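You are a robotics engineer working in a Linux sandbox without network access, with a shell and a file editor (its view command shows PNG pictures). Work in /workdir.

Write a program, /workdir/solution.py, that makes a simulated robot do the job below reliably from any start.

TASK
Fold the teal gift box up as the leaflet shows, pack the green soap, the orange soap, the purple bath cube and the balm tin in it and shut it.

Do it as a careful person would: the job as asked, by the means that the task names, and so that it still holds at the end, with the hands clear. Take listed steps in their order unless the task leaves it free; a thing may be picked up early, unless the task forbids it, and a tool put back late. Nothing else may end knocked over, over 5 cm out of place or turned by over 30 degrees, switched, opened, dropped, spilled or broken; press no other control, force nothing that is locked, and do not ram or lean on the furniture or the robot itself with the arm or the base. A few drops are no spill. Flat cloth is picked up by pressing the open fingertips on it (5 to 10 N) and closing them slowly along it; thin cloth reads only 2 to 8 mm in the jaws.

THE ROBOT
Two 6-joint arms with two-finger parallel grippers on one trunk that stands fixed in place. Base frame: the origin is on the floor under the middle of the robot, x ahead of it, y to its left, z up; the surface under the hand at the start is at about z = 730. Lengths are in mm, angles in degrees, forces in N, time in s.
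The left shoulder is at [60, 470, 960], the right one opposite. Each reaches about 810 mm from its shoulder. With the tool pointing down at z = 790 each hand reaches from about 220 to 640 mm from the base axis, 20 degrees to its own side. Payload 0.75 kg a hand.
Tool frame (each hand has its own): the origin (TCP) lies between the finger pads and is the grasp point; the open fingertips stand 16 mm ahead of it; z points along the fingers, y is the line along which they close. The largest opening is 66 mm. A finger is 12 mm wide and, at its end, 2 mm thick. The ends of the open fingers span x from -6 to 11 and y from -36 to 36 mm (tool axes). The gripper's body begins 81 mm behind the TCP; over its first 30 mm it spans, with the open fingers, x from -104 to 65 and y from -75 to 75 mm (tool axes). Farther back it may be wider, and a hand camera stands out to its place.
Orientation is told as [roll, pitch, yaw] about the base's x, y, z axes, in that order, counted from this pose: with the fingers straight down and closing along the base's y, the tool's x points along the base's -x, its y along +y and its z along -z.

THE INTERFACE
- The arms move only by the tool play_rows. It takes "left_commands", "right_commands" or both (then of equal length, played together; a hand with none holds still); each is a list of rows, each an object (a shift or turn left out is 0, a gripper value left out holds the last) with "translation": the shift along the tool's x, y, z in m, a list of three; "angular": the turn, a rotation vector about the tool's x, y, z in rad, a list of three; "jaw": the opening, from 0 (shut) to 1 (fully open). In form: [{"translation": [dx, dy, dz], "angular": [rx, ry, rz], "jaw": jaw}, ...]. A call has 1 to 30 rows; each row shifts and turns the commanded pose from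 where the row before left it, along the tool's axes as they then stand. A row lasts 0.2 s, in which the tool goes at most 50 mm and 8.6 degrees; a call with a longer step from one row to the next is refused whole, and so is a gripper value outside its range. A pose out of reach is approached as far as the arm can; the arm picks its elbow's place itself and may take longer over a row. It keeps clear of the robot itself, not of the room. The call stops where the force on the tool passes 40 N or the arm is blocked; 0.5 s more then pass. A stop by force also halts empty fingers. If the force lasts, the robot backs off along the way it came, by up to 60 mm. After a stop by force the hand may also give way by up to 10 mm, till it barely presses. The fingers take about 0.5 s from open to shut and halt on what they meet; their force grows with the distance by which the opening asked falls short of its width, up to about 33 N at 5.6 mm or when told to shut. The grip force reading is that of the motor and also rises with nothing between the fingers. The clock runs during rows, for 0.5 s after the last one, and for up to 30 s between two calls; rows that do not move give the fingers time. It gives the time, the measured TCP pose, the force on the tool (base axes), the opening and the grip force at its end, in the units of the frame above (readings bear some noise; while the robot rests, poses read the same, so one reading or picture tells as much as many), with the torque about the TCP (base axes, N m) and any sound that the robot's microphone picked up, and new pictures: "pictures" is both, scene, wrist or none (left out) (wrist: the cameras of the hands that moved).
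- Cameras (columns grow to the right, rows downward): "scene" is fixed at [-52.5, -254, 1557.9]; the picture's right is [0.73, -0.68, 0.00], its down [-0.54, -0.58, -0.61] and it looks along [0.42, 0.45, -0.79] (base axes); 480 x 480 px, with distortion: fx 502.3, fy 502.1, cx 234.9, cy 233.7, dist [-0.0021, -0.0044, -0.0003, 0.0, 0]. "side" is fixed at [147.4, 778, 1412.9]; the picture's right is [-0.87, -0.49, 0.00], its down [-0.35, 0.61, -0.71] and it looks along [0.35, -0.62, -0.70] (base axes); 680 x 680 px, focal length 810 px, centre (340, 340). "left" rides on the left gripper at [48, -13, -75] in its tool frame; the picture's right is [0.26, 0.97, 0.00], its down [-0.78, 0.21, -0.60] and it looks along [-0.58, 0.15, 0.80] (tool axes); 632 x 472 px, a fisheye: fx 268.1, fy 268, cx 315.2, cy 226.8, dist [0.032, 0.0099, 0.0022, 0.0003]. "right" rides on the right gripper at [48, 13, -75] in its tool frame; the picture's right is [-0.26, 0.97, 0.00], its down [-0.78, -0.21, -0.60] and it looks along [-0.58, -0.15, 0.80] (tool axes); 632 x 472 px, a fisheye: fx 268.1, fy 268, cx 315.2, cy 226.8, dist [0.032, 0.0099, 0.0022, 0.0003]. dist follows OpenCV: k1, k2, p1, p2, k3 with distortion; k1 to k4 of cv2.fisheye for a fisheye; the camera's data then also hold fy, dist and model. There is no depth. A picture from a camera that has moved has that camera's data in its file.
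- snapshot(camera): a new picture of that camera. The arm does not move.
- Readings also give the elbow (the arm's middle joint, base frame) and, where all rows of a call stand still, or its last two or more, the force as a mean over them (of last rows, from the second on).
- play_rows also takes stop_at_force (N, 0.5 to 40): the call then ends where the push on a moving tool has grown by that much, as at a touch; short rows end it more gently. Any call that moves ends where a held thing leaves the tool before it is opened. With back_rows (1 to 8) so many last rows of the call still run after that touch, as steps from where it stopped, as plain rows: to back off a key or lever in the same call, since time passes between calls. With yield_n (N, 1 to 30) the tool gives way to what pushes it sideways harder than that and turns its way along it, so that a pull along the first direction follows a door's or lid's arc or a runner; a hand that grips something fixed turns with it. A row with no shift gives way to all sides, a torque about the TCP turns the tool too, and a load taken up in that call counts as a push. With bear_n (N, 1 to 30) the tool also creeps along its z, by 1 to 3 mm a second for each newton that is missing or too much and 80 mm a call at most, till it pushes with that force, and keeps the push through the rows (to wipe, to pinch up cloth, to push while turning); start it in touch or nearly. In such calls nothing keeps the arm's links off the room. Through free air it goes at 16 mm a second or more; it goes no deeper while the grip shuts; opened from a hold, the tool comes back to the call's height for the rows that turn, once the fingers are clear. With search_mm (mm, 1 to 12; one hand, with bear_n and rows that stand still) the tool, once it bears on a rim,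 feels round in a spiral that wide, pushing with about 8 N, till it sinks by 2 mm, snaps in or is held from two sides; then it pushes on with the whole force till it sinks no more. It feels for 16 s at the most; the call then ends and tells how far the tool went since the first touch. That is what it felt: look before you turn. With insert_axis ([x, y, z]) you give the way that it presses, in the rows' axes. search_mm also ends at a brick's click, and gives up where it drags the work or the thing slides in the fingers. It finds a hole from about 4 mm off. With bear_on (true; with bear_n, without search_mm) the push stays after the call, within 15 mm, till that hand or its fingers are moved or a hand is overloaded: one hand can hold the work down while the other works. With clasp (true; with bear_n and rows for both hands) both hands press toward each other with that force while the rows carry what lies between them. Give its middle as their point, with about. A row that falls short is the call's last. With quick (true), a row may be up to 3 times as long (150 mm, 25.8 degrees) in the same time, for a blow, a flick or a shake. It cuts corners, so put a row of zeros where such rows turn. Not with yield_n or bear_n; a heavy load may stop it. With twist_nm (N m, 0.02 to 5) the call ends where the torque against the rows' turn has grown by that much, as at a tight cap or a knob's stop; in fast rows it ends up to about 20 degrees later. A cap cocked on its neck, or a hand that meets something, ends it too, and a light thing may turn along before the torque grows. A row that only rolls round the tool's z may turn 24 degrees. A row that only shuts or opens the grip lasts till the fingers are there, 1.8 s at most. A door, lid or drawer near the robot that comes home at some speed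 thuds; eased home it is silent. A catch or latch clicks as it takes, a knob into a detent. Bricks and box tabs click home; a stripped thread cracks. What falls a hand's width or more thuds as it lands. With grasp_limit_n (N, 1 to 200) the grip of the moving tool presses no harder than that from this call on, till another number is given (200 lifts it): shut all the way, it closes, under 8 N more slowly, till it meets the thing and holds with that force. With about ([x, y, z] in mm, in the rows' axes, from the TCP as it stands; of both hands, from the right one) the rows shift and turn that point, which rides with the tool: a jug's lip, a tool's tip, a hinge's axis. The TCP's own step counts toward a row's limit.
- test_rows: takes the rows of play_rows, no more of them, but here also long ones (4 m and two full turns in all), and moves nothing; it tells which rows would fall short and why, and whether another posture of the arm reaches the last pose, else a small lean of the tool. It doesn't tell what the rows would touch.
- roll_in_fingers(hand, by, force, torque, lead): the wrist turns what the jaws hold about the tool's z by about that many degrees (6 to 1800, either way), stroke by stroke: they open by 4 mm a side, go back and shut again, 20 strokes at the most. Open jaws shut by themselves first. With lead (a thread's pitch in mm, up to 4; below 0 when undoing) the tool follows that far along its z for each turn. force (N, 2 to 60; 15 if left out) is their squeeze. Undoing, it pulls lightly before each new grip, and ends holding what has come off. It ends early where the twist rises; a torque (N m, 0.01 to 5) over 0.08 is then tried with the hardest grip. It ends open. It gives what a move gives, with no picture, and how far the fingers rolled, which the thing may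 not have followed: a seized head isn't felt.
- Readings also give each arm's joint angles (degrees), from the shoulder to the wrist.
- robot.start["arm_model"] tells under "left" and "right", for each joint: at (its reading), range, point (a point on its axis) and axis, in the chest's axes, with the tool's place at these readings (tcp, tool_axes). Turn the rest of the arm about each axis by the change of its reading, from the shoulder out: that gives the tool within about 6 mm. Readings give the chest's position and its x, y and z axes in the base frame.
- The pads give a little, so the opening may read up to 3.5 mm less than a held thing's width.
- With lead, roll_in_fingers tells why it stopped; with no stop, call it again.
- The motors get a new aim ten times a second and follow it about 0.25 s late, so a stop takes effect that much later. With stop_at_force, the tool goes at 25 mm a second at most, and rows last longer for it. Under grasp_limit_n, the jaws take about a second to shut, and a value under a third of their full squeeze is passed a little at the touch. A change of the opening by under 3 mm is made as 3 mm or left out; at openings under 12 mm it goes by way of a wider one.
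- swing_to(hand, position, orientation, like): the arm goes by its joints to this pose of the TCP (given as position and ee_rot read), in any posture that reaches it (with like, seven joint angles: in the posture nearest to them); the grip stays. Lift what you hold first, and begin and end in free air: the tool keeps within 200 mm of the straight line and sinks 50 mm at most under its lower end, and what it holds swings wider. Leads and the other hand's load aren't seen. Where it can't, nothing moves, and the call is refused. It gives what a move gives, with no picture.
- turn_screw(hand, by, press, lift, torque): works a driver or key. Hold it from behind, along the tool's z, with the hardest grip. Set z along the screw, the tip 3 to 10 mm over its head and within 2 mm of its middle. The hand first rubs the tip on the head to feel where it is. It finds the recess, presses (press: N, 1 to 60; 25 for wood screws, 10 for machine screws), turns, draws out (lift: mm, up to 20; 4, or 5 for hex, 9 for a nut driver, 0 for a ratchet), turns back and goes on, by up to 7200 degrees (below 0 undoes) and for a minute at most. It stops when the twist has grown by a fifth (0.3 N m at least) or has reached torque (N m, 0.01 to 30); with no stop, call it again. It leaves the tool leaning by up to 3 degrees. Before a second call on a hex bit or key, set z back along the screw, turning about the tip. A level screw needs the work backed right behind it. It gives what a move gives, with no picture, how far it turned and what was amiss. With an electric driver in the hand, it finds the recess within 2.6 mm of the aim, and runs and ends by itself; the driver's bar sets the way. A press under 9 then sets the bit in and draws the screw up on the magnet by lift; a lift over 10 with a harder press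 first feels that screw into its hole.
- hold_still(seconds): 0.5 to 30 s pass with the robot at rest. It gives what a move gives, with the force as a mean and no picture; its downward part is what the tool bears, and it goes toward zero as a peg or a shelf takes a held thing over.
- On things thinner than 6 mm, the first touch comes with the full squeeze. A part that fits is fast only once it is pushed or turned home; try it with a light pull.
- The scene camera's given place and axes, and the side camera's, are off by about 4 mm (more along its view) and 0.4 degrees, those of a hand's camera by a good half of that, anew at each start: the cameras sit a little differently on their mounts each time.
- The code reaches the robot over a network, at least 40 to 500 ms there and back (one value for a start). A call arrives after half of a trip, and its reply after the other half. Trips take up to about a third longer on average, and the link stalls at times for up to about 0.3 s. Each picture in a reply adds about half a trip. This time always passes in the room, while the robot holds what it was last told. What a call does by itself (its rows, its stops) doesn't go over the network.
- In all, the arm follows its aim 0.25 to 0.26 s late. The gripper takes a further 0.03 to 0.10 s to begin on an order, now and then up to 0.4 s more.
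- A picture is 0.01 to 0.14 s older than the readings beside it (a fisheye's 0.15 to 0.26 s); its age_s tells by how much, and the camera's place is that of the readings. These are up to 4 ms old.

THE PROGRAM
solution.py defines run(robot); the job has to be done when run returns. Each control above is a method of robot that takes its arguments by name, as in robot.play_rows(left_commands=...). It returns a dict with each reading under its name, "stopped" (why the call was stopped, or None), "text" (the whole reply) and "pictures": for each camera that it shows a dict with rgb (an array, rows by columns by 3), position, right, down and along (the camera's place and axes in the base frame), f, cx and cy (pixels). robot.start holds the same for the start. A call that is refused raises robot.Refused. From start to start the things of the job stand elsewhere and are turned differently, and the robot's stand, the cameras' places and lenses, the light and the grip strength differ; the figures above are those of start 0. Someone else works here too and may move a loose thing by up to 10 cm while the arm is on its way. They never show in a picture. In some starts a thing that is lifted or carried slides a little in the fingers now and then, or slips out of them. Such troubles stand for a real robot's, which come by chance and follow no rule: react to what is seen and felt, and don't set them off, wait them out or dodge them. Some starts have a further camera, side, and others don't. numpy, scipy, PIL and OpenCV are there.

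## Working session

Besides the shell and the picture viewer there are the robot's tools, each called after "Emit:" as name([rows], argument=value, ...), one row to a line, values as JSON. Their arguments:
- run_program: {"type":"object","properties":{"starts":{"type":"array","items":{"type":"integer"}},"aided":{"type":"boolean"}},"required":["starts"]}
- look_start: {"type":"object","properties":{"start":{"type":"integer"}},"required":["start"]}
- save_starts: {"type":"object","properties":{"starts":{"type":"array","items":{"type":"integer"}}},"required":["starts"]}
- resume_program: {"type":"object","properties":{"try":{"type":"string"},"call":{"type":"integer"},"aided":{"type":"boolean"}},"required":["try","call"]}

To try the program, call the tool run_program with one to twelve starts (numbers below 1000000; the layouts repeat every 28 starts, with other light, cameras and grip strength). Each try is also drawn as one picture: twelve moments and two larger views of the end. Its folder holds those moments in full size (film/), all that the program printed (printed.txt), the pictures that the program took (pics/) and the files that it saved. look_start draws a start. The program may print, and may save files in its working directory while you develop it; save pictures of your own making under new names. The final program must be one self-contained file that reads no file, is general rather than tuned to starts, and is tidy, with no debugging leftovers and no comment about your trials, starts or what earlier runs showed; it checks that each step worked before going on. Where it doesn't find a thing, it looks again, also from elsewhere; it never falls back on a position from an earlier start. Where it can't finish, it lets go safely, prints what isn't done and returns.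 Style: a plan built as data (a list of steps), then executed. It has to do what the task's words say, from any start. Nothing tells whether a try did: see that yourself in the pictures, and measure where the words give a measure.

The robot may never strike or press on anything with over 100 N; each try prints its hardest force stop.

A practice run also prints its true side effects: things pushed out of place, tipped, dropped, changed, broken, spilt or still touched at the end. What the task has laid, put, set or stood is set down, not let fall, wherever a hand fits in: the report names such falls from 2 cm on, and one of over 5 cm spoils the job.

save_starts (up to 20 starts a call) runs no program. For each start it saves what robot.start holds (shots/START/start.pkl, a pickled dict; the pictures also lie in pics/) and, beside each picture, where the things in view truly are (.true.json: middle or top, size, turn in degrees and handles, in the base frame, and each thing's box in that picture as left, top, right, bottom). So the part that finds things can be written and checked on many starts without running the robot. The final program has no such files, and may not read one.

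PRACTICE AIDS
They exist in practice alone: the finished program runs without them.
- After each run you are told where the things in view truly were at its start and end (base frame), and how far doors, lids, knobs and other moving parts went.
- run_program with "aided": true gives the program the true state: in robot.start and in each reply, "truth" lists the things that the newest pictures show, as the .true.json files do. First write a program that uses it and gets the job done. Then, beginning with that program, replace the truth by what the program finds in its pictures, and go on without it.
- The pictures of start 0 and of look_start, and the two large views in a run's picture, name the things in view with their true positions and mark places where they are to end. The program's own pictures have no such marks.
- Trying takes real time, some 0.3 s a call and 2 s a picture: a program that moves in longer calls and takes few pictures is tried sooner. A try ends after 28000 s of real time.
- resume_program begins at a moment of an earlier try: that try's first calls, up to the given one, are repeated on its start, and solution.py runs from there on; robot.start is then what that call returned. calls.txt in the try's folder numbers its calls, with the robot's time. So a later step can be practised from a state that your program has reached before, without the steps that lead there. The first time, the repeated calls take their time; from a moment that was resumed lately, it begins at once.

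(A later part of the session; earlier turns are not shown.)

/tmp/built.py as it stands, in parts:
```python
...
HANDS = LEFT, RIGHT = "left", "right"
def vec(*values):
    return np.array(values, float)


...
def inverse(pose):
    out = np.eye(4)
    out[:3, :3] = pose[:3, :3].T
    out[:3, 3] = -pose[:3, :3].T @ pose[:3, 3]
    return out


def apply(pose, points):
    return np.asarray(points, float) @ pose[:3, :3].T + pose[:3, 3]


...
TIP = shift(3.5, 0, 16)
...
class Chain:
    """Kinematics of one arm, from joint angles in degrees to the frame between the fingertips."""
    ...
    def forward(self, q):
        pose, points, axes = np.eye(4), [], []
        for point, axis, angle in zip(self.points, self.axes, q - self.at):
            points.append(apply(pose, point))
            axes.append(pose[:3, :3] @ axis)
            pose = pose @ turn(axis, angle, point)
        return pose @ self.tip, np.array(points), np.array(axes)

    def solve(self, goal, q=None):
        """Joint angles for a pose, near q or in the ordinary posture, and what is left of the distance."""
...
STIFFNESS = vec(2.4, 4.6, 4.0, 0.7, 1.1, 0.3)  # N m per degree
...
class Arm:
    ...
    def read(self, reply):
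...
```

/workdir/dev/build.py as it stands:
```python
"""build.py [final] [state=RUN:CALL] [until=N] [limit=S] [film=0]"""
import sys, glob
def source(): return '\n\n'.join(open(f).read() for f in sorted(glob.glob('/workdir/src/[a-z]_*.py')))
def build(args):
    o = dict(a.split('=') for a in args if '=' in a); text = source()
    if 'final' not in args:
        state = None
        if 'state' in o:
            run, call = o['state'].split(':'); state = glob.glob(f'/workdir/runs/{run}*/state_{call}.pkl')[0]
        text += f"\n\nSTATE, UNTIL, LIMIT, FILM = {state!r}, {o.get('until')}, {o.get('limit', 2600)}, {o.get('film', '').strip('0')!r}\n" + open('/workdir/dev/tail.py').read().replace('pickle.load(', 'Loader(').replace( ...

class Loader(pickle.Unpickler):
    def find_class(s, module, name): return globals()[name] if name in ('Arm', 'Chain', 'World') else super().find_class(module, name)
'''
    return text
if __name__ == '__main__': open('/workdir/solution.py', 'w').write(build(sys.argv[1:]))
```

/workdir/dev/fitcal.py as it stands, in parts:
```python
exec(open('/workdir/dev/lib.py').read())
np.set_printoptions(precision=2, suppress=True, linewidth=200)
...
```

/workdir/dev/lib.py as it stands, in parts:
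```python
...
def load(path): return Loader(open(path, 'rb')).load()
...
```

Emit:
run_program(starts=[2,5])

```text
start 2: the program ran to its end; ended at 382 s after 172 calls; force stops 1, the hardest at 46 N; side effects: none; picture: runs/045_start2/film.png
truly, at the start (base frame, mm): teal gift box middle [374.0, 193.0, 731.0], turned 17.0 degrees; green soap middle [288.0, -146.0, 747.0], turned 74.0 degrees; teal gift box inside top [374.0, 194.0, 732.0], turned 17.0 degrees; orange soap middle [396.0, -94.0, 747.0], turned 67.0 degrees; purple bath cube middle [317.0, -65.0, 747.0], turned 76.0 degrees; balm tin middle [367.0, -175.0, 747.0], turned 70.0 degrees; bamboo soap board middle [342.0, -120.0, 734.0], turned 70.0 degrees; teal gift box left front ear middle [287.0, 76.0, 731.0], turned to -0.0 degrees (shut 90.0, open 0.0); teal gift box left side middle [261.0, 159.0, 731.0], turned to -0.0 degrees (shut 90.0, open 0.0); teal gift box front wall middle [400.0, 110.0, 731.0], turned to -0.0 degrees (shut 90.0, open 0.0); teal gift box wall top middle [408.0, 82.0, 731.0], turned to 0.0 degrees (shut 90.0, open 0.0); teal gift box inner wall middle [417.0, 55.0, 731.0], turned to 0.0 degrees (shut 90.0, open 0.0); teal gift box left back ear middle [237.0, 241.0, 731.0], turned to 0.0 degrees (shut 90.0, open 0.0); teal gift box back wall middle [349.0, 276.0, 731.0], turned to -0.0 degrees (shut 90.0, open 0.0); teal gift box right front ear middle [512.0, 145.0, 731.0], turned to -0.0 degrees (shut 90.0, open 0.0); teal gift box right side middle [487.0, 228.0, 731.0], turned to -0.0 degrees (shut 90.0, open 0.0)
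truly, at the end (base frame, mm): teal gift box middle [374.0, 193.0, 731.0], turned 17.0 degrees; green soap middle [288.0, -146.0, 747.0], turned 74.0 degrees; teal gift box inside top [374.0, 194.0, 732.0], turned 17.0 degrees; orange soap middle [396.0, -94.0, 747.0], turned 67.0 degrees; purple bath cube middle [317.0, -65.0, 747.0], turned 76.0 degrees; balm tin middle [367.0, -175.0, 747.0], turned 70.0 degrees; bamboo soap board middle [342.0, -120.0, 734.0], turned 70.0 degrees; teal gift box lid flap middle [301.0, 431.0, 731.0], turned to 0.1 degrees (shut 90.0, open 0.0); teal gift box lid middle [324.0, 355.0, 731.0], turned to 0.0 degrees (shut 90.0, open 0.0); teal gift box right lid wing middle [426.0, 390.0, 731.0], turned to 0.1 degrees (shut 90.0, open 0.0); teal gift box left lid wing middle [220.0, 327.0, 731.0], turned to 0.1 degrees (shut 90.0, open 0.0); teal gift box back wall middle [349.0, 276.0, 731.0], turned to -0.0 degrees (shut 90.0, open 0.0); teal gift box right back ear middle [461.0, 310.0, 731.0], turned to 0.0 degrees (shut 90.0, open 0.0); teal gift box inner wall middle [417.0, 55.0, 731.0], turned to -0.0 degrees (shut 90.0, open 0.0); teal gift box left back ear middle [236.0, 241.0, 731.0], turned to -0.0 degrees (shut 90.0, open 0.0); teal gift box wall top middle [408.0, 82.0, 731.0], turned to -0.0 degrees (shut 90.0, open 0.0)
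truly, parts that move: teal gift box left front ear turns from 90 (shut) to 0 (open) degrees: -0 at the start, -0 to -0 on the way, 0 at the end; teal gift box left side turns from 90 (shut) to 0 (open) degrees: -0 at the start, -0 to -0 on the way, 0 at the end; teal gift box front wall turns from 90 (shut) to 0 (open) degrees: -0 at the start, -0 to -0 on the way, 0 at the end; teal gift box wall top turns from 90 (shut) to 0 (open) degrees: 0 at the start, 0 to 0 on the way, -0 at the end; teal gift box inner wall turns from 90 (shut) to 0 (open) degrees: 0 at the start, 0 to 0 on the way, -0 at the end; teal gift box left back ear turns from 90 (shut) to 0 (open) degrees: 0 at the start, 0 to 0 on the way, -0 at the end; teal gift box back wall turns from 90 (shut) to 0 (open) degrees: -0 at the start, -0 to -0 on the way, -0 at the end; teal gift box right front ear turns from 90 (shut) to 0 (open) degrees: -0 at the start, -0 to -0 on the way, 0 at the end

start 5: the program ran to its end; ended at 379 s after 171 calls; force stops 0; side effects: none; picture: runs/045_start5/film.png
truly, at the start (base frame, mm): teal gift box middle [371.0, 217.0, 731.0], turned 169.0 degrees; green soap middle [381.0, -214.0, 747.0], turned 107.0 degrees; teal gift box inside top [371.0, 216.0, 732.0], turned 169.0 degrees; orange soap middle [443.0, -111.0, 747.0], turned 100.0 degrees; purple bath cube middle [361.0, -130.0, 747.0], turned 109.0 degrees; balm tin middle [462.0, -195.0, 747.0], turned 103.0 degrees; bamboo soap board middle [412.0, -163.0, 734.0], turned 103.0 degrees; teal gift box back wall middle [355.0, 132.0, 731.0], turned to -0.0 degrees (shut 90.0, open 0.0); teal gift box lid middle [339.0, 51.0, 731.0], turned to -0.0 degrees (shut 90.0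, open 0.0); teal gift box right back ear middle [239.0, 155.0, 731.0], turned to 0.0 degrees (shut 90.0, open 0.0); teal gift box right lid wing middle [233.0, 68.0, 731.0], turned to 0.0 degrees (shut 90.0, open 0.0); teal gift box right side middle [255.0, 240.0, 731.0], turned to -0.0 degrees (shut 90.0, open 0.0); teal gift box left back ear middle [470.0, 110.0, 731.0], turned to 0.0 degrees (shut 90.0, open 0.0); teal gift box lid flap middle [323.0, -27.0, 731.0], turned to -0.0 degrees (shut 90.0, open 0.0); teal gift box left lid wing middle [444.0, 27.0, 731.0], turned to 0.0 degrees (shut 90.0, open 0.0); teal gift box left side middle [487.0, 194.0, 731.0], turned to -0.0 degrees (shut 90.0, open 0.0)
truly, at the end (base frame, mm): teal gift box middle [371.0, 217.0, 731.0], turned 169.0 degrees; green soap middle [381.0, -214.0, 747.0], turned 107.0 degrees; teal gift box inside top [371.0, 216.0, 732.0], turned 169.0 degrees; orange soap middle [443.0, -111.0, 747.0], turned 100.0 degrees; purple bath cube middle [361.0, -130.0, 747.0], turned 109.0 degrees; balm tin middle [462.0, -195.0, 747.0], turned 103.0 degrees; bamboo soap board middle [412.0, -163.0, 734.0], turned 103.0 degrees; teal gift box inner wall middle [399.0, 360.0, 731.0], turned to 0.0 degrees (shut 90.0, open 0.0); teal gift box wall top middle [394.0, 331.0, 731.0], turned to 0.0 degrees (shut 90.0, open 0.0); teal gift box right front ear middle [272.0, 325.0, 731.0], turned to -0.0 degrees (shut 90.0, open 0.0); teal gift box front wall middle [388.0, 302.0, 731.0], turned to -0.0 degrees (shut 90.0, open 0.0); teal gift box right side middle [255.0, 240.0, 731.0], turned to -0.0 degrees (shut 90.0, open 0.0); teal gift box left front ear middle [504.0, 279.0, 731.0], turned to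 -0.0 degrees (shut 90.0, open 0.0); teal gift box lid flap middle [323.0, -27.0, 731.0], turned to -0.0 degrees (shut 90.0, open 0.0); teal gift box left side middle [487.0, 194.0, 731.0], turned to -0.0 degrees (shut 90.0, open 0.0); teal gift box right back ear middle [239.0, 155.0, 731.0], turned to 0.0 degrees (shut 90.0, open 0.0)
truly, parts that move: teal gift box back wall turns from 90 (shut) to 0 (open) degrees: -0 at the start, -0 to -0 on the way, -0 at the end; teal gift box lid turns from 90 (shut) to 0 (open) degrees: -0 at the start, -0 to -0 on the way, -0 at the end; teal gift box right back ear turns from 90 (shut) to 0 (open) degrees: 0 at the start, 0 to 0 on the way, 0 at the end; teal gift box right lid wing turns from 90 (shut) to 0 (open) degrees: 0 at the start, 0 to 0 on the way, 0 at the end; teal gift box right side turns from 90 (shut) to 0 (open) degrees: -0 at the start, -0 to -0 on the way, -0 at the end; teal gift box left back ear turns from 90 (shut) to 0 (open) degrees: 0 at the start, 0 to 0 on the way, 0 at the end; teal gift box lid flap turns from 90 (shut) to 0 (open) degrees: -0 at the start, -0 to -0 on the way, -0 at the end; teal gift box left lid wing turns from 90 (shut) to 0 (open) degrees: 0 at the start, 0 to 0 on the way, 0 at the end
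```

```bash
cd /workdir; cat > /tmp/fit4.py <<'E'
exec(open('/workdir/dev/lib.py').read())
np.set_printoptions(precision=2, suppress=True, linewidth=200)
from scipy.optimize import least_squares
L=[]
for n in (2,5):
    log,models,chest=pickle.load(open(f'/workdir/runs/045_start{n}/cal.pkl','rb'))
    ch={h:Chain(models[h],vec(*chest)) for h in HANDS}; prev=None
    for e in log:
        e['n']=n; c=ch[e['hand']]; e['dq']=None if prev is None else e['q']-prev['q']; prev=e
        tip,P,A=c.forward(e['q']); tcp=(tip@inverse(TIP))[:3,3]
        e['tau']=np.cross(A,tcp-P)@e['F']/1000+A@e['M']
        e['J']=J=np.hstack([np.radians(np.cross(A,tip[:3,3]-P)),A]).T
        G=np.eye(6); G[:3,3:]=np.radians(np.cross(np.eye(3),tip[:3,3]-(400,0,850))).T; e['G']=np.linalg.inv(J)@G
        lever=lambda p:np.cross(A,p-P)[:,2]/1000; dirs=lambda d:np.cross(A,d)[:,2]
        e['f']=np.c_[np.ones(6),lever(P[2])*(np.arange(6)<2),lever(P[4])*(np.arange(6)<4),dirs(tip[:3,2]),dirs(tip[:3,0])]
        e['key']=(n,e['hand'],e['epoch'] if e['hand']==LEFT else 0); L.append(e)
keys=sorted({e['key'] for e in L}); print(keys)
def fit(nf):
    M=[];y=[];who=[]
    for e in L:
        for j in range(6):
            r=np.zeros(6*len(keys)+6+6*nf); k=keys.index(e['key']); r[6*k:6*k+6]=-e['G'][j]; r[6*len(keys)+j]=-e['tau'][j]; r[6*len(keys)+6+nf*j:][:nf]=e['f'][j][:nf]
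            M.append(r); y.append((e['cmd']-e['q'])[j]); who.append((e['kind'],j))
    M=np.array(M); y=np.array(y); use=np.array([k in('small','travel') for k,j in who])
    c=np.linalg.solve(M[use].T@M[use]+1e-4*np.eye(M.shape[1]),M[use].T@y[use]); r=y-M@c
    print('nf',nf,'1/K',c[6*len(keys):][:6],'K',1/c[6*len(keys):][:6]); print(c[6*len(keys)+6:].reshape(6,nf).T)
    for k in range(len(keys)): print(keys[k],c[6*k:6*k+6])
    for kind in ('small','travel','start','press','stop'):
        R=np.array([x for x,(k,j) in zip(r,who) if k==kind]).reshape(-1,6); print(kind,len(R),'mean',R.mean(0),'sd',R.std(0))
fit(1); fit(5)
for j in range(6):
    R=[e for e in L if e['kind']=='small' and abs(e['dq'][j])>.25]; t=np.array([e['tau'][j] for e in R]); s=np.sign([e['dq'][j] for e in R])
    print(j,'tau back',t[s<0].mean().round(2),t[s<0].std().round(2),'fwd',t[s>0].mean().round(2),t[s>0].std().round(2))
print([e['text'] for e in L if e.get('text')][0])
E
OMP_NUM_THREADS=1 python3 /tmp/fit4.py 2>&1 | sed 's/np.float64//g'
```

```text
[(2, 'left', 0), (2, 'left', 1), (2, 'left', 2), (2, 'right', 0), (5, 'left', 0), (5, 'left', 1), (5, 'left', 2), (5, 'right', 0)]
nf 1 1/K [0.04 0.39 0.11 0.26 0.02 1.38] K [25.9   2.54  9.31  3.92 52.7   0.73]
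[[ 0.08 -0.78 -0.28  0.08 -0.04 -0.08]]
(2, 'left', 0) [ 1.43 -3.05  7.6  -0.9  -0.32 -0.05]
(2, 'left', 1) [ 3.71 -0.01  2.52 -0.03 -0.58  0.24]
(2, 'left', 2) [ 5.   -0.17  2.72 -0.   -0.48  0.44]
(2, 'right', 0) [ 1.43  2.23  4.88  0.27 -0.47  0.26]
(5, 'left', 0) [ 0.37 -3.43  9.84 -0.89 -0.6  -0.13]
(5, 'left', 1) [-1.02 -1.1   5.05 -0.34 -0.51 -0.4 ]
(5, 'left', 2) [-1.35 -0.93  5.33 -0.28 -0.55 -0.41]
(5, 'right', 0) [ 0.22  2.47  5.22  0.44 -0.34  0.21]
small 208 mean [ 0.   -0.03 -0.02  0.01  0.01 -0.01] sd [0.18 0.91 0.38 0.24 0.34 0.26]
travel 108 mean [-0.01  0.06  0.03 -0.02 -0.02  0.03] sd [0.2  0.91 0.36 0.29 0.32 0.33]
start 4 mean [-0.03  0.37  0.02 -0.01  0.01 -0.05] sd [0.11 0.32 0.17 0.1  0.12 0.07]
press 12 mean [-0.04  0.08 -0.01 -0.13 -0.08  0.12] sd [0.24 0.38 0.24 0.34 0.24 0.46]
stop 4 mean [-0.06 -0.59 -0.02  0.17  0.03 -0.22] sd [0.06 0.13 0.1  0.37 0.09 0.59]
nf 5 1/K [0.04 0.37 0.11 0.17 0.02 1.1 ] K [25.81  2.69  9.33  6.03 51.33  0.91]
[[  0.09   1.06   0.15   0.1   -0.08  -0.1 ]
 [  0.   -12.01   0.     0.     0.     0.  ]
 [  0.     9.29   1.74  -0.45   0.     0.  ]
 [  0.     0.34   0.16   0.55   0.15   0.09]
 [  0.     0.     0.01  -0.02  -0.02  -0.21]]
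(2, 'left', 0) [ 1.43 -3.64  8.59 -1.06 -0.3  -0.02]
(2, 'left', 1) [ 3.85 -0.46  3.76 -0.16 -0.65  0.25]
(2, 'left', 2) [ 5.46 -0.46  4.14 -0.09 -0.66  0.43]
(2, 'right', 0) [ 1.62  2.68  6.2   0.4  -0.57  0.29]
(5, 'left', 0) [ 0.8  -3.6  10.87 -0.94 -0.77 -0.16]
(5, 'left', 1) [-0.85 -1.24  5.63 -0.38 -0.61 -0.42]
(5, 'left', 2) [-1.1  -1.05  5.69 -0.3  -0.65 -0.42]
(5, 'right', 0) [ 0.55  2.93  6.48  0.57 -0.46  0.21]
small 208 mean [ 0.   -0.03 -0.02  0.01  0.01 -0.01] sd [0.18 0.9  0.37 0.22 0.34 0.26]
travel 108 mean [-0.01  0.07  0.03 -0.02 -0.02  0.03] sd [0.2  0.91 0.36 0.24 0.3  0.31]
start 4 mean [-0.04  0.81  0.1   0.    0.02 -0.03] sd [0.13 0.33 0.16 0.13 0.1  0.08]
press 12 mean [-0.01 -1.02 -0.25  0.08 -0.07 -0.01] sd [0.24 0.35 0.26 0.3  0.24 0.44]
stop 4 mean [-0.04 -1.76 -0.27  0.31  0.04 -0.3 ] sd [0.06 0.15 0.1  0.3  0.08 0.57]
0 tau back 0.08 0.69 fwd -0.33 0.66
1 tau back 1.48 1.13 fwd -0.37 1.18
2 tau back 2.28 1.41 fwd -1.95 1.37
3 tau back 0.1 0.26 fwd -0.05 0.34
4 tau back 0.4 1.69 fwd -0.53 1.84
5 tau back 0.02 0.04 fwd -0.02 0.03
time: 11.4
left_position: [361.2, 59.9, 873.5]
left_ee_rot: [-4.4, 1.5, -139.9]
left_contact_force: [2.3, -1.8, 3.4]
left_torque: [0.22, 0.23, 0.05]
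left_width: 65.9
left_grip_force: 0.0
left_joint angles: [54.1, 39.2, 0.0, 66.7, -1.2, 78.6, -85.5]
left_elbow: [198.2, 279.1, 1154.8]
right_position: [315.0, -288.3, 949.2]
right_ee_rot: [0.2, -0.5, 0.4]
right_contact_force: [5.4, 4.3, 0.2]
right_torque: [-0.13, 0.22, -0.05]
right_width: 65.9
right_grip_force: 0.0
right_joint angles: [35.5, -4.9, 0.0, 117.4, -0.1, 67.0, 35.1]
right_elbow: [88.0, -450.1, 1264.0]
left joints allow a turn about the tool's z of: [90.0, -260.0]
chest position: [0.0, -0.1, 960.0]
chest axes: [[1.0, 0.0, 0.0], [0.0, 1.0, 0.0], [0.0, 0.0, 1.0]]
```

```bash
cd /workdir; cat > /tmp/fit5.py <<'E'
exec(open('/tmp/fit4.py').read().split('fit(1); fit(5)')[0])
# friction-only model with offsets per epoch, then what the force readings are
def fit2(nf,show=True):
    M=[];y=[];who=[]
    for i,e in enumerate(L):
        if e['kind']!='small': continue
        for j in range(6):
            if abs(e['dq'][j])<.25: continue
            r=np.zeros(6*len(keys)+12+6*nf); k=keys.index(e['key']); r[6*k:6*k+6]=-e['G'][j]; s=np.sign(e['dq'][j]); r[6*len(keys)+j]=s
            r[6*len(keys)+6+j]=s*(-e['f'][j][2]-.35)*(j==1)+s*(-e['f'][j][2]-.22)*(j==2); r[6*len(keys)+12+nf*j:][:nf]=e['f'][j][:nf]
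            M.append(r); y.append((e['cmd']-e['q'])[j]); who.append(j)
    M=np.array(M); y=np.array(y); who=np.array(who)
    c=np.linalg.solve(M.T@M+1e-3*np.eye(M.shape[1]),M.T@y); r=y-M@c
    print('nf',nf,'fric',c[6*len(keys):][:12]); print(c[6*len(keys)+12:].reshape(6,nf).T); print('sd',np.array([r[who==j].std() for j in range(6)]))
    for k in range(len(keys)): print(keys[k],c[6*k:6*k+6])
    return c
fit2(1); c=fit2(5)
print('levers',np.array([e['f'][1:3,1:3].ravel() for e in L]).mean(0))
R=[e for e in L if e['kind'] in('small','travel')]
for e in R:
    k=keys.index(e['key']); e['lead']=e['cmd']-e['q']+e['G']@c[6*k:6*k+6]-(e['f']*c[6*len(keys)+12:].reshape(6,5)).sum(1)
def model(p,e,mode):
    J=e['J'].copy(); J[:3]=np.degrees(J[:3])/1000; J[:3]+= np.cross(J[3:].T,-.016*e['reading'][:3,2]).T; tau=-p[:6]*e['lead']
    if mode==0: return np.linalg.solve(J.T,tau)[:3]
    if mode==1: return np.linalg.lstsq(J[:3].T,tau,rcond=None)[0]
    if mode==2: W=J*np.r_[1,1,1,[p[6]]*3][:,None]; return np.linalg.solve(W@W.T+p[7]**2*np.eye(6),W@tau)[:3]
for mode in range(3):
    s=least_squares(lambda p:np.concatenate([model(p,e,mode)-e['F'] for e in R]),np.r_[STIFFNESS,.3,.05]); print(mode,s.x,'res',s.fun.reshape(-1,3).std(0),'of',np.array([e['F'] for e in R]).std(0))
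E
OMP_NUM_THREADS=1 python3 /tmp/fit5.py 2>&1 | sed 's/np.float64//g'
```

```text
[(2, 'left', 0), (2, 'left', 1), (2, 'left', 2), (2, 'right', 0), (5, 'left', 0), (5, 'left', 1), (5, 'left', 2), (5, 'right', 0)]
nf 1 fric [ 0.15  0.94  0.37  0.15  0.24  0.15  0.    1.09 -1.14  0.    0.    0.  ]
[[ 0.15 -1.19 -0.29 -0.15  0.06  0.05]]
sd [0.11 0.28 0.33 0.18 0.25 0.22]
(2, 'left', 0) [ 1.03 -2.85  9.82 -0.77 -0.64 -0.18]
(2, 'left', 1) [ 3.29  0.31  1.62  0.25 -0.71  0.23]
(2, 'left', 2) [ 4.84  0.01  3.58  0.12 -0.66  0.35]
(2, 'right', 0) [ 1.41  1.88  5.87  0.14 -0.65  0.28]
(5, 'left', 0) [ 0.65 -3.17 10.46 -0.77 -0.74 -0.08]
(5, 'left', 1) [-1.33 -0.98  5.07 -0.15 -0.75 -0.5 ]
(5, 'left', 2) [-1.66 -0.76  5.4  -0.1  -0.71 -0.47]
(5, 'right', 0) [ 0.15  2.05  5.65  0.3  -0.48  0.21]
nf 5 fric [ 0.15  0.94  0.37  0.14  0.24  0.14  0.    1.33 -1.13  0.    0.    0.  ]
[[ 0.12 -0.39  0.13 -0.07 -0.01 -0.  ]
 [ 0.    3.2   0.    0.    0.    0.  ]
 [ 0.    0.55  1.46 -0.    0.    0.  ]
 [ 0.    0.11  0.22  0.37  0.03 -0.  ]
 [ 0.   -0.01  0.02  0.   -0.03 -0.16]]
sd [0.11 0.19 0.33 0.16 0.24 0.22]
(2, 'left', 0) [ 1.06 -3.12 10.21 -0.9  -0.57 -0.11]
(2, 'left', 1) [ 3.28  0.09  2.13  0.12 -0.68  0.25]
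(2, 'left', 2) [ 4.95 -0.13  3.48  0.03 -0.64  0.36]
(2, 'right', 0) [ 1.55  2.06  6.9   0.29 -0.68  0.27]
(5, 'left', 0) [ 0.73 -3.1  10.22 -0.82 -0.74 -0.09]
(5, 'left', 1) [-1.2  -0.96  4.41 -0.19 -0.64 -0.43]
(5, 'left', 2) [-1.79 -0.72  5.3  -0.18 -0.69 -0.49]
(5, 'right', 0) [ 0.46  2.3   6.98  0.47 -0.55  0.2 ]
levers [-0.19 -0.45  0.   -0.26]
0 [ 1.28  1.63  1.34  0.33 -1.5  -0.71  0.3   0.05] res [4.67 3.94 1.97] of [7.54 6.85 3.47]
1 [ 0.91  1.89  5.19  1.98  3.42 80.72  0.3   0.05] res [5.17 4.68 2.31] of [7.54 6.85 3.47]
2 [  1.26   1.93   1.72   0.15  -1.41  -0.61 213.     0.05] res [4.53 3.94 1.79] of [7.54 6.85 3.47]
```

```bash
cd /workdir; cat > /tmp/fit6.py <<'E'
exec(open('/tmp/fit5.py').read().split('fit2(1)')[0])
c=fit2(1)
R=[e for e in L if e['kind']=='small']
for e in R:
    k=keys.index(e['key']); e['lead']=e['cmd']-e['q']+e['G']@c[6*k:6*k+6]-c[6*len(keys)+12:]
    e['res']=e['lead']-np.sign(e['dq'])*c[6*len(keys):][:6]
G=[e for e in R if (np.abs(e['dq'])>.25).all()]
res=np.array([e['res'] for e in G]); print(len(G)); print(np.corrcoef(res.T)); print('cart',np.array([e['J']@e['res'] for e in G]).std(0))
for e in [e for e in R if e['key']==(5,'right',0)][:24]: print(e['q'].round(0),'dq',e['dq'].round(1),'res',e['res'],e['F'],e['M'])
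E
OMP_NUM_THREADS=1 python3 /tmp/fit6.py 2>&1 | sed 's/np.float64//g' | tail -32
```

```text
149
[[ 1.   -0.08  0.13 -0.14 -0.11  0.58]
 [-0.08  1.   -0.39 -0.14  0.31  0.05]
 [ 0.13 -0.39  1.   -0.03 -0.69  0.03]
 [-0.14 -0.14 -0.03  1.   -0.05 -0.27]
 [-0.11  0.31 -0.69 -0.05  1.   -0.07]
 [ 0.58  0.05  0.03 -0.27 -0.07  1.  ]]
cart [1.05 0.99 2.3  0.25 0.26 0.16]
[45. 38. 68. 29. 68. 87.] dq [ 0.8 -0.8 -1.3  0.9 -2.   2.1] res [-0.14 -0.56  0.08  0.18  0.1  -0.24] [ 2.2  1.1 -5.6] [-0.1   0.18  0.1 ]
[45. 39. 67. 27. 67. 85.] dq [-0.6  0.4 -0.3 -1.9 -1.7 -2.2] res [ 0.03  0.01 -0.09  0.06  0.01  0.14] [-12.1 -11.3  -0.1] [-0.06  0.21  0.04]
[ 64.  49.  58. -38.  84.  45.] dq [ 0.6  0.7 -0.2 -1.5  1.2  0.9] res [ 0.07  0.38 -0.19 -0.17  0.26  0.04] [ -4.  -11.9   0.7] [0.24 0.01 0.16]
[ 65.  50.  57. -40.  82.  46.] dq [ 0.8  1.2 -0.6 -2.5 -1.1  0.9] res [-0.04  0.06 -0.    0.22 -0.06 -0.09] [ -7.1 -15.4   1.8] [-0.18  0.13 -0.15]
[ 36.   2. 132. -31.  29.  42.] dq [ 0.8  1.2 -0.9  3.   2.5  0.8] res [-0.    0.38  0.02 -0.09 -0.04 -0.23] [-7.  -5.2  0.3] [ 0.13 -0.1   0.11]
[ 35.   1. 131. -30.  31.  40.] dq [-0.5 -1.  -0.9  1.4  1.9 -2.6] res [-0.01  0.63 -0.02 -0.34  0.01  0.34] [-1.1  0.2 -7.3] [ 0.18 -0.16  0.15]
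[ 50.  24. 102.  43.  36. -82.] dq [ 0.8 -0.9  0.2 -1.7  2.6 -1.6] res [ 0.26 -0.03 -0.04 -0.26 -0.12  0.92] [ 8.2  8.8 -5.1] [ 0.08 -0.13 -0.19]
[ 51.  25. 102.  42.  37. -83.] dq [ 0.8  0.7  0.5 -0.9  0.7 -1.7] res [ 0.11  0.17 -0.04  0.   -0.01  0.32] [1.1 2.2 2.4] [ 0.03 -0.08 -0.08]
[ 42.  40.  75. -26.  92. -38.] dq [ 1.   0.8 -0.2  2.1  0.5  2.4] res [-0.14  0.29 -0.12 -0.    0.27 -0.2 ] [-8.3 -8.9  0.6] [ 0.09 -0.16  0.16]
[ 42.  39.  74. -25.  91. -39.] dq [ 0.7 -0.7 -1.   1.2 -1.  -1.3] res [-0.12 -0.3  -0.1   0.05  0.31 -0.09] [-1.  -1.1 -5.5] [-0.24  0.07 -0.09]
[  45.   42.   56.    5.   72. -160.] dq [-0.7 -0.8 -0.5  1.2  2.5  0.7] res [ 0.02 -0.55  0.15  0.22 -0.45  0.  ] [-1.6 -2.3 -6. ] [ 0.14 -0.25  0.01]
[  44.   41.   55.    4.   71. -159.] dq [-1.  -1.4 -1.1 -1.  -1.5  0.6] res [ 0.14 -0.25  0.16  0.1   0.09  0.11] [ 9.3  8.2 -1.5] [-0.16  0.18 -0.01]
[  19.   28.   97.   31.   71. -143.] dq [ 1.3  1.   1.5  1.8 -2.   1. ] res [ 0.06  0.3  -0.13  0.37  0.1   0.44] [1.9 0.3 4.3] [-0.03  0.2   0.17]
[  19.   29.   98.   33.   72. -142.] dq [-0.8  0.6  0.2  1.7  0.9  1. ] res [-0.07  0.32  0.07  0.31  0.04  0.3 ] [1.7 0.8 2.6] [-0.07 -0.27 -0.05]
[  52.   18.  105.   10.   69. -119.] dq [ 0.5 -0.4  0.9 -1.  -0.4 -2.8] res [0.11 0.26 0.18 0.11 0.11 0.12] [ 7.6  9.  -2.2] [-0.12  0.19 -0.05]
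[  51.   19.  105.   12.   71. -117.] dq [-0.4  0.9  0.4  2.3  2.3  2.3] res [-0.09  0.22  0.45  0.32 -0.22  0.06] [1.5 1.8 2.7] [ 0.13 -0.2   0.04]
[ 49.  40.  73.  -4.  31. -50.] dq [ 0.6 -0.7  0.2 -0.5  1.6 -1.7] res [ 0.05 -0.54  0.28 -0.21 -0.31  0.74] [10.4 12.3 -4.2] [ 0.15 -0.21  0.04]
[ 48.  39.  74.  -6.  29. -51.] dq [-0.4 -1.   1.  -1.7 -2.  -0.7] res [-0.   -0.4  -0.04  0.71 -0.03 -0.2 ] [11.2 13.5 -3.1] [-0.16  0.18 -0.05]
[  53.   41.   67.   14.   88. -142.] dq [ 0.4  0.7 -1.1 -2.1  1.9 -0.5] res [-0.06 -0.05  0.16  0.15 -0.06 -0.34] [-10.4 -14.   -0.4] [ 0.21 -0.11 -0.11]
[  53.   42.   65.   12.   90. -144.] dq [-0.6  0.9 -1.5 -2.5  1.8 -1.3] res [ 0.   -0.38  0.68  0.32 -0.26 -0.01] [-11.1 -13.7  -0.5] [ 0.25 -0.11 -0.1 ]
[  47.   37.   77.   36.   46. -109.] dq [-1.  -0.6  1.4  2.4 -1.8  1.2] res [ 0.17 -0.4  -0.04 -0.17  0.21  0.5 ] [11.9 13.  -2.8] [-0.2   0.15  0.19]
[  48.   36.   76.   38.   48. -110.] dq [ 0.7 -1.  -1.   1.8  1.6 -0.9] res [-0.1  -0.47  0.14  0.31 -0.19 -0.2 ] [-0.6 -1.3 -5.7] [ 0.06 -0.26 -0.06]
[ 66.  52.  45. -16. 105.   1.] dq [-0.6 -0.6 -0.3  2.2 -2.4  2. ] res [ 0.12 -0.41  0.03 -0.06  0.06  0.02] [-0.8 -2.6 -5.6] [-0.02 -0.04 -0.02]
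[ 65.  53.  45. -18. 103.   2.] dq [-0.7  0.7  0.5 -2.2 -1.6  1.1] res [ 0.08  0.11  0.21 -0.05 -0.13  0.15] [0.1 2.4 3. ] [-0.2   0.16 -0.07]
```

```bash
cd /workdir; cat > /tmp/fit7.py <<'E'
exec(open('/workdir/dev/lib.py').read())
np.set_printoptions(precision=2, suppress=True, linewidth=200)
L=[]
for r,n in (('044',2),('044',3),('044',5),('044',13),('045',2),('045',5)):
    log,models,chest=pickle.load(open(f'/workdir/runs/{r}_start{n}/cal.pkl','rb'))
    ch={h:Chain(models[h],vec(*chest)) for h in HANDS}; prev=None; st={}
    for e in log:
        c=ch[e['hand']]; e['dq']=None if prev is None else e['q']-prev['q']; prev=e
        tip,P,A=c.forward(e['q']); e['tip']=tip
        e['J']=J=np.hstack([np.radians(np.cross(A,tip[:3,3]-P)),A]).T
        G=np.eye(6); G[:3,3:]=np.radians(np.cross(np.eye(3),tip[:3,3]-(400,0,850))).T; e['G']=np.linalg.inv(J)@G
        lever=lambda p:-np.cross(A,p-P)[:,2]/1000
        e['f']=dict(one=np.ones(6),elbow=lever(P[2])*(np.arange(6)<2),wrist=lever(P[4])*(np.arange(6)<4),tip=lever(tip[:3,3]),cam=lever(apply(tip,(-100,0,-135))))
        e['key']=(r,n,e['hand'],e.get('epoch',0) if e['hand']==LEFT else 0); L.append(e)
keys=sorted({e['key'] for e in L})
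def fit(terms,show=False):
    M=[];y=[];who=[];E=[]
    for i,e in enumerate(L):
        if e['kind'] not in('small','travel'): continue
        for j in range(6):
            if e['kind']=='small' and abs(e['dq'][j])<.25 or e['kind']=='travel' and (abs(e['way'][j])<.99 or j not in(1,2) or e['dq'] is None): continue
            s=e['way'][j] if e['kind']=='travel' else np.sign(e['dq'][j])
            if e['kind']=='travel': continue
            r=np.zeros(6*len(keys)+len(terms)); k=keys.index(e['key']); r[6*k:6*k+6]=-e['G'][j]
            r[6*len(keys):]=[(jj==j)*e['f'][f][j]*(s if fr else 1) for jj,f,fr in terms]
            M.append(r); y.append((e['cmd']-e['q'])[j]); who.append(j); E.append(i)
    M=np.array(M); y=np.array(y); who=np.array(who); E=np.array(E)
    c=np.linalg.solve(M.T@M+1e-3*np.eye(M.shape[1]),M.T@y); r=y-M@c
    full=[i for i in set(E) if (E==i).sum()==6]
    print(' '.join(f"{j}{'s*' if fr else ':'}{f}={v:.2f}" for (j,f,fr),v in zip(terms,c[6*len(keys):]))); print('  sd',np.array([r[who==j].std() for j in range(6)]),'cart',np.array([L[i]['J']@r[E==i] for i in full]).std(0))
    if show:
        for k in range(len(keys)): print(keys[k],c[6*k:6*k+6])
    return c
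base=[(j,'one',1) for j in range(6)]
fit(base+[(1,'one',0),(2,'one',0)])
fit(base+[(1,'one',0),(2,'one',0),(1,'wrist',0),(1,'wrist',1)])
fit(base+[(1,'one',0),(2,'one',0),(1,'elbow',0),(1,'elbow',1)])
fit(base+[(1,'one',0),(2,'one',0),(1,'elbow',0),(1,'elbow',1),(1,'tip',0),(1,'tip',1),(2,'tip',0),(2,'tip',1),(3,'tip',0),(4,'tip',0),(3,'cam',0),(4,'cam',0),(5,'cam',0),(0,'one',0),(3,'one',0),(4,'one',0),(5,'one',0)])
T=base+[(1,'one',0),(1,'elbow',0),(1,'elbow',1),(1,'tip',0),(1,'tip',1),(2,'tip',0),(2,'one',0),(3,'tip',0),(4,'tip',0)]
c=fit(T,True)
for e in L:
    if e['kind']=='start':
        sag=np.array([sum((jj==j)*e['f'][f][j]*v for (jj,f,fr),v in zip(T,c[6*len(keys):]) if not fr) for j in range(6)]); k=keys.index(e['key'])
        print(e['key'],'sag',sag,'offset as joints',e['G']@c[6*k:6*k+6])
E
OMP_NUM_THREADS=1 python3 /tmp/fit7.py 2>&1 | sed 's/np.float64//g'
```

```text
0s*one=0.15 1s*one=1.05 2s*one=0.33 3s*one=0.14 4s*one=0.23 5s*one=0.16 1:one=-1.08 2:one=-0.30
  sd [0.11 0.29 0.3  0.21 0.23 0.23] cart [1.03 0.96 2.15 0.24 0.27 0.15]
0s*one=0.15 1s*one=0.50 2s*one=0.33 3s*one=0.14 4s*one=0.23 5s*one=0.16 1:one=0.16 2:one=-0.27 1:wrist=-2.84 1s*wrist=1.27
  sd [0.11 0.18 0.3  0.21 0.23 0.23] cart [0.97 0.92 1.07 0.2  0.19 0.15]
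0s*one=0.15 1s*one=0.79 2s*one=0.33 3s*one=0.14 4s*one=0.23 5s*one=0.16 1:one=-0.42 2:one=-0.27 1:elbow=-3.74 1s*elbow=1.55
  sd [0.11 0.18 0.3  0.21 0.23 0.23] cart [0.98 0.93 1.09 0.2  0.19 0.15]
0s*one=0.15 1s*one=0.74 2s*one=0.35 3s*one=0.13 4s*one=0.23 5s*one=0.16 1:one=-0.33 2:one=-0.09 1:elbow=-3.18 1s*elbow=1.28 1:tip=-0.59 1s*tip=0.23 2:tip=-0.73 2s*tip=-0.09 3:tip=-1.89 4:tip=-0.56 3:cam=-0.11 4:cam=-0.22 5:cam=-1.44 0:one=0.09 3:one=-0.10 4:one=-0.05 5:one=0.01
  sd [0.11 0.18 0.29 0.18 0.23 0.23] cart [0.91 0.83 0.97 0.16 0.17 0.14]
0s*one=0.15 1s*one=0.74 2s*one=0.33 3s*one=0.13 4s*one=0.23 5s*one=0.16 1:one=-0.36 1:elbow=-3.13 1s*elbow=1.29 1:tip=-0.60 1s*tip=0.24 2:tip=-0.81 2:one=-0.09 3:tip=-1.81 4:tip=-0.49
  sd [0.11 0.18 0.29 0.18 0.23 0.23] cart [0.92 0.82 0.95 0.16 0.17 0.14]
('044', 2, 'left', 0) [ 2.05 -2.79 11.3  -1.09 -0.64  0.02]
('044', 2, 'right', 0) [ 2.78  1.96  9.9   0.64 -0.74  0.13]
('044', 3, 'left', 0) [ 2.42 -2.54 10.96 -0.83 -0.74 -0.06]
('044', 3, 'right', 0) [ 2.54  2.72 10.72  0.88 -0.64 -0.05]
('044', 5, 'left', 0) [ 1.59 -2.88 10.09 -0.83 -0.7  -0.01]
('044', 5, 'right', 0) [ 2.37  2.22  9.42  0.7  -0.87 -0.01]
('044', 13, 'left', 0) [ 1.75 -1.87  9.72 -0.75 -0.75  0.04]
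('044', 13, 'right', 0) [ 1.76  2.6  11.53  1.   -0.71 -0.08]
('045', 2, 'left', 0) [ 2.12 -2.65 10.5  -0.95 -0.53  0.01]
('045', 2, 'left', 1) [ 4.21  0.58  2.23  0.08 -0.63  0.37]
('045', 2, 'left', 2) [ 6.07  0.35  3.77 -0.01 -0.63  0.48]
('045', 2, 'right', 0) [ 2.52  1.55  6.95  0.32 -0.65  0.15]
('045', 5, 'left', 0) [ 1.71 -2.63 10.31 -0.85 -0.69  0.05]
('045', 5, 'left', 1) [ 0.13 -0.53  4.77 -0.24 -0.64 -0.29]
('045', 5, 'left', 2) [-0.82 -0.18  5.42 -0.2  -0.64 -0.36]
('045', 5, 'right', 0) [ 1.41  1.84  7.13  0.52 -0.52  0.07]
('045', 2, 'left', 0) sag [ 0.   -1.11 -0.33  0.01  0.    0.  ] offset as joints [-0.07 -0.81 -0.33 -0.    0.05 -0.05]
('045', 2, 'right', 0) sag [ 0.   -0.98 -0.33  0.01  0.    0.  ] offset as joints [ 0.04 -0.34 -0.6  -0.19  0.23 -0.09]
('045', 5, 'left', 0) sag [ 0.   -1.06 -0.33  0.01  0.    0.  ] offset as joints [ 0.07 -0.88 -0.18 -0.02 -0.04  0.12]
('045', 5, 'right', 0) sag [ 0.   -0.96 -0.32  0.    0.    0.  ] offset as joints [-0.   -0.54 -0.23  0.05  0.04 -0.08]
```

```bash
cd /workdir; cat > /tmp/fit8.py <<'E'
exec(open('/tmp/fit7.py').read().split('base=[')[0])
base=[(j,'one',1) for j in range(6)]
T=base+[(1,'wrist',0),(1,'wrist',1),(2,'wrist',0),(3,'tip',0),(4,'tip',0)]
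c=fit(T)
for e in L:
    k=keys.index(e['key']); e['sag']=np.array([sum((jj==j)*e['f'][f][j]*v for (jj,f,fr),v in zip(T,c[6*len(keys):]) if not fr) for j in range(6)])
    e['lead']=e['cmd']-e['q']+e['G']@c[6*k:6*k+6]-e['sag']
    if e['kind'] in('press','stop'): print(e['key'],e['kind'],e['tip'][:3,3].round(1),'lead',e['lead'],'F',e['F'],'M',e['M'],'levers',e['f']['tip'][1:3])
R=[e for e in L if e['kind']=='small' and (np.abs(e['dq'])>.25).all()]
# joint torque implied by the force reading, against the direction of motion
for j in range(3):
  for h in HANDS:
    S=[e for e in R if e['hand']==h]; t=np.array([np.degrees(e['J'][:3,j])@e['F']/1000 for e in S]); M=np.array([np.r_[np.sign(e['dq']),1] for e in S]); cc=np.linalg.lstsq(M,t,rcond=None)[0]; print(j,h,cc,(t-M@cc).std().round(2))
E
OMP_NUM_THREADS=1 python3 /tmp/fit8.py 2>&1 | sed 's/np.float64//g'
```

```text
0s*one=0.15 1s*one=0.52 2s*one=0.33 3s*one=0.13 4s*one=0.23 5s*one=0.16 1:wrist=-2.68 1s*wrist=1.24 2:wrist=-1.20 3:tip=-1.84 4:tip=-0.53
  sd [0.11 0.18 0.29 0.18 0.23 0.23] cart [0.93 0.85 1.06 0.17 0.17 0.14]
('045', 2, 'left', 0) press [328.8 434.9 730.9] lead [ 0.15  1.4  -0.14 -0.47 -0.01  0.69] F [ 0.3  2.1 17.1] M [-0.42  0.41 -0.1 ] levers [0.27 0.11]
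('045', 2, 'left', 0) press [328.8 434.9 730.8] lead [ 0.15  1.73  0.04 -0.47 -0.01  0.69] F [ 0.8  1.8 21.3] M [-0.59  0.4  -0.09] levers [0.27 0.11]
('045', 2, 'left', 0) press [328.8 434.9 730.7] lead [ 0.15  2.18  0.27 -0.48 -0.01  0.6 ] F [-0.6  3.6 23.1] M [-0.73 -0.11 -0.01] levers [0.27 0.11]
('045', 2, 'left', 1) stop [329.1 435.  731. ] lead [-0.    0.32  0.09 -0.36 -0.17  0.7 ] F [-1.   2.  10.7] M [-0.56  0.03 -0.12] levers [0.27 0.11]
('045', 2, 'left', 1) press [328.7 439.5 731.4] lead [-0.36  1.49  0.13 -0.09 -0.58 -0.15] F [-3.2 -0.6 19.2] M [-0.48  0.45 -0.08] levers [0.27 0.11]
('045', 2, 'left', 1) press [328.9 439.5 731.2] lead [-0.37  1.82  0.25 -0.06 -0.43 -0.08] F [-2.   0.3 25.3] M [-0.71  0.4  -0.19] levers [0.27 0.11]
('045', 2, 'left', 1) press [329.  439.6 730.9] lead [-0.28  2.26  0.42 -0.28 -0.25  0.3 ] F [-1.7  0.7 33.6] M [-0.99  0.54 -0.21] levers [0.27 0.11]
('045', 2, 'left', 2) stop [329.3 439.6 731.4] lead [ 0.01  0.21 -0.11 -0.15  0.14  0.63] F [-1.8  1.6 12.5] M [-0.63  0.   -0.21] levers [0.27 0.11]
('045', 5, 'left', 0) press [327.3 437.4 730.5] lead [ 0.29  1.29 -0.39 -0.02  0.26  0.31] F [ 2.6 -0.3  8. ] M [ 0.19  0.29 -0.01] levers [0.27 0.11]
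('045', 5, 'left', 0) press [327.3 437.4 730.4] lead [ 0.29  1.63 -0.21 -0.02  0.26  0.51] F [ 1.6  0.6 16. ] M [0.55 0.38 0.01] levers [0.27 0.11]
('045', 5, 'left', 0) press [327.2 437.4 730.3] lead [ 0.12  2.08  0.01  0.48  0.23 -0.03] F [-3.   2.2 19.6] M [ 0.53 -0.11  0.05] levers [0.27 0.11]
('045', 5, 'left', 1) stop [327.5 437.6 730.2] lead [-0.08  0.37 -0.12  0.44 -0.08 -0.79] F [3.6 0.7 8. ] M [0.41 0.43 0.1 ] levers [0.27 0.11]
('045', 5, 'left', 1) press [330.3 438.8 730.1] lead [-0.03  1.19  0.12 -0.6  -0.18  0.4 ] F [1.5 2.1 8.6] M [0.23 0.28 0.03] levers [0.27 0.11]
('045', 5, 'left', 1) press [330.1 439.  729.8] lead [-0.23  1.48  0.27  0.15 -0.16 -0.09] F [ 1.3 -0.2 13.5] M [0.35 0.31 0.  ] levers [0.27 0.11]
('045', 5, 'left', 1) press [330.2 439.  729.8] lead [-0.06  1.96  0.51 -0.35 -0.17  0.53] F [ 0.9 -1.5 19.2] M [ 0.71 -0.12 -0.08] levers [0.27 0.11]
('045', 5, 'left', 2) stop [330.4 439.1 729.8] lead [-0.12  0.14 -0.02  0.37  0.07 -0.81] F [-0.9 -1.2  9. ] M [0.45 0.07 0.09] levers [0.27 0.11]
0 left [-0.2   0.08 -0.07  0.01  0.06  0.08 -0.07] 0.64
0 right [-0.3   0.04 -0.02 -0.1   0.03  0.05 -0.14] 0.69
1 left [-0.04 -0.83 -1.07 -0.    0.3   0.    0.44] 0.56
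1 right [ 0.04 -0.76 -1.2   0.09  0.38 -0.05  0.44] 0.73
2 left [-0.06  1.11 -2.22  0.01  0.31  0.01  0.06] 0.81
2 right [ 0.03  1.1  -2.4   0.09  0.4  -0.05  0.03] 1.02
```

```bash
cd /workdir; cat > /tmp/fit9.py <<'E'
exec(open('/tmp/fit8.py').read().split("    if e['kind'] in('press'")[0])
for e in L:
    if e['kind'] in('small','travel','stay'):
        fr=c[6*len(keys):][:6]+(np.arange(6)==1)*1.24*e['f']['wrist']; e['res']=e['lead']-e['way']*fr; e['cart']=e['J']@e['res']
for a,b in (('small','small'),('travel','small'),('stay','small')):
    P=[(x['cart'],y['cart'],(x['way']==y['way'])[:3].all()) for x,y in zip(L,L[1:]) if x['kind']==a and y['kind']==b]
    A,B,same=map(np.array,zip(*P))
    print(a,b,len(A),'sd',A.std(0),B.std(0),'corr',np.array([np.corrcoef(A[:,i],B[:,i])[0,1] for i in range(6)]),'same',same.sum(),np.array([np.corrcoef(A[same,i],B[same,i])[0,1] for i in range(6)]))
for h in HANDS:
  for r,n in (('044',2),('044',3),('044',5),('044',13),('045',2),('045',5)):
    S=[e for e in L if e['key'][:3]==(r,n,h) and e['kind'] in('small','travel')]
    print(h,r,n,'extra friction',np.array([e['res']*e['way'] for e in S]).mean(0),'travel',np.array([e['res']*e['way'] for e in S if e['kind']=='travel']).mean(0))
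E
OMP_NUM_THREADS=1 python3 /tmp/fit9.py 2>&1 | sed 's/np.float64//g'
```

```text
0s*one=0.15 1s*one=0.52 2s*one=0.33 3s*one=0.13 4s*one=0.23 5s*one=0.16 1:wrist=-2.68 1s*wrist=1.24 2:wrist=-1.20 3:tip=-1.84 4:tip=-0.53
  sd [0.11 0.18 0.29 0.18 0.23 0.23] cart [0.93 0.85 1.06 0.17 0.17 0.14]
small small 312 sd [0.99 0.89 1.37 0.18 0.18 0.15] [0.93 0.8  1.24 0.18 0.18 0.14] corr [0.45 0.4  0.33 0.17 0.19 0.1 ] same 50 [0.58 0.56 0.7  0.25 0.27 0.08]
travel small 104 sd [1.11 0.98 1.55 0.17 0.2  0.15] [1.05 0.87 1.46 0.17 0.19 0.16] corr [0.5  0.52 0.42 0.15 0.31 0.21] same 5 [0.97 0.57 0.65 0.86 0.32 0.02]
stay small 208 sd [0.91 0.93 1.1  0.16 0.16 0.14] [0.95 0.89 1.33 0.18 0.18 0.15] corr [0.47 0.56 0.44 0.22 0.2  0.16] same 12 [0.27 0.6  0.33 0.19 0.65 0.31]
left 044 2 extra friction [-0.03  0.07 -0.    0.    0.    0.06] travel [-0.02  0.07  0.02  0.03  0.04  0.  ]
left 044 3 extra friction [-0.04  0.    0.03  0.03 -0.05 -0.  ] travel [-0.04 -0.   -0.02  0.01 -0.11  0.02]
left 044 5 extra friction [-0.    0.08  0.01  0.01 -0.01 -0.02] travel [-0.    0.06  0.01 -0.01 -0.05 -0.02]
left 044 13 extra friction [ 0.01  0.05  0.07 -0.02  0.01 -0.02] travel [ 0.02  0.05  0.18 -0.04  0.01  0.01]
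left 045 2 extra friction [ 0.03  0.04 -0.03 -0.    0.01  0.02] travel [ 0.03  0.06 -0.12 -0.04 -0.04  0.08]
left 045 5 extra friction [-0.03  0.03  0.02 -0.01 -0.04 -0.02] travel [-0.04  0.02 -0.07 -0.01 -0.07  0.  ]
right 044 2 extra friction [ 0.03 -0.03  0.01 -0.04 -0.01 -0.03] travel [ 0.02 -0.04  0.1  -0.04  0.05 -0.08]
right 044 3 extra friction [ 0.03 -0.04  0.04 -0.02  0.04  0.04] travel [ 0.05 -0.05  0.06 -0.04 -0.01 -0.  ]
right 044 5 extra friction [-0.02 -0.01  0.04 -0.03 -0.04 -0.04] travel [-0.05  0.    0.09 -0.04 -0.05 -0.06]
right 044 13 extra friction [ 0.03 -0.01  0.09  0.03  0.01  0.04] travel [ 0.01 -0.01  0.1   0.04  0.03  0.07]
right 045 2 extra friction [ 0.03 -0.07 -0.01 -0.04  0.07  0.01] travel [ 0.02 -0.09  0.08 -0.09  0.04  0.06]
right 045 5 extra friction [-0.01 -0.04  0.03 -0.01 -0.07 -0.01] travel [-0.03 -0.08 -0.02 -0.07 -0.07 -0.02]
```

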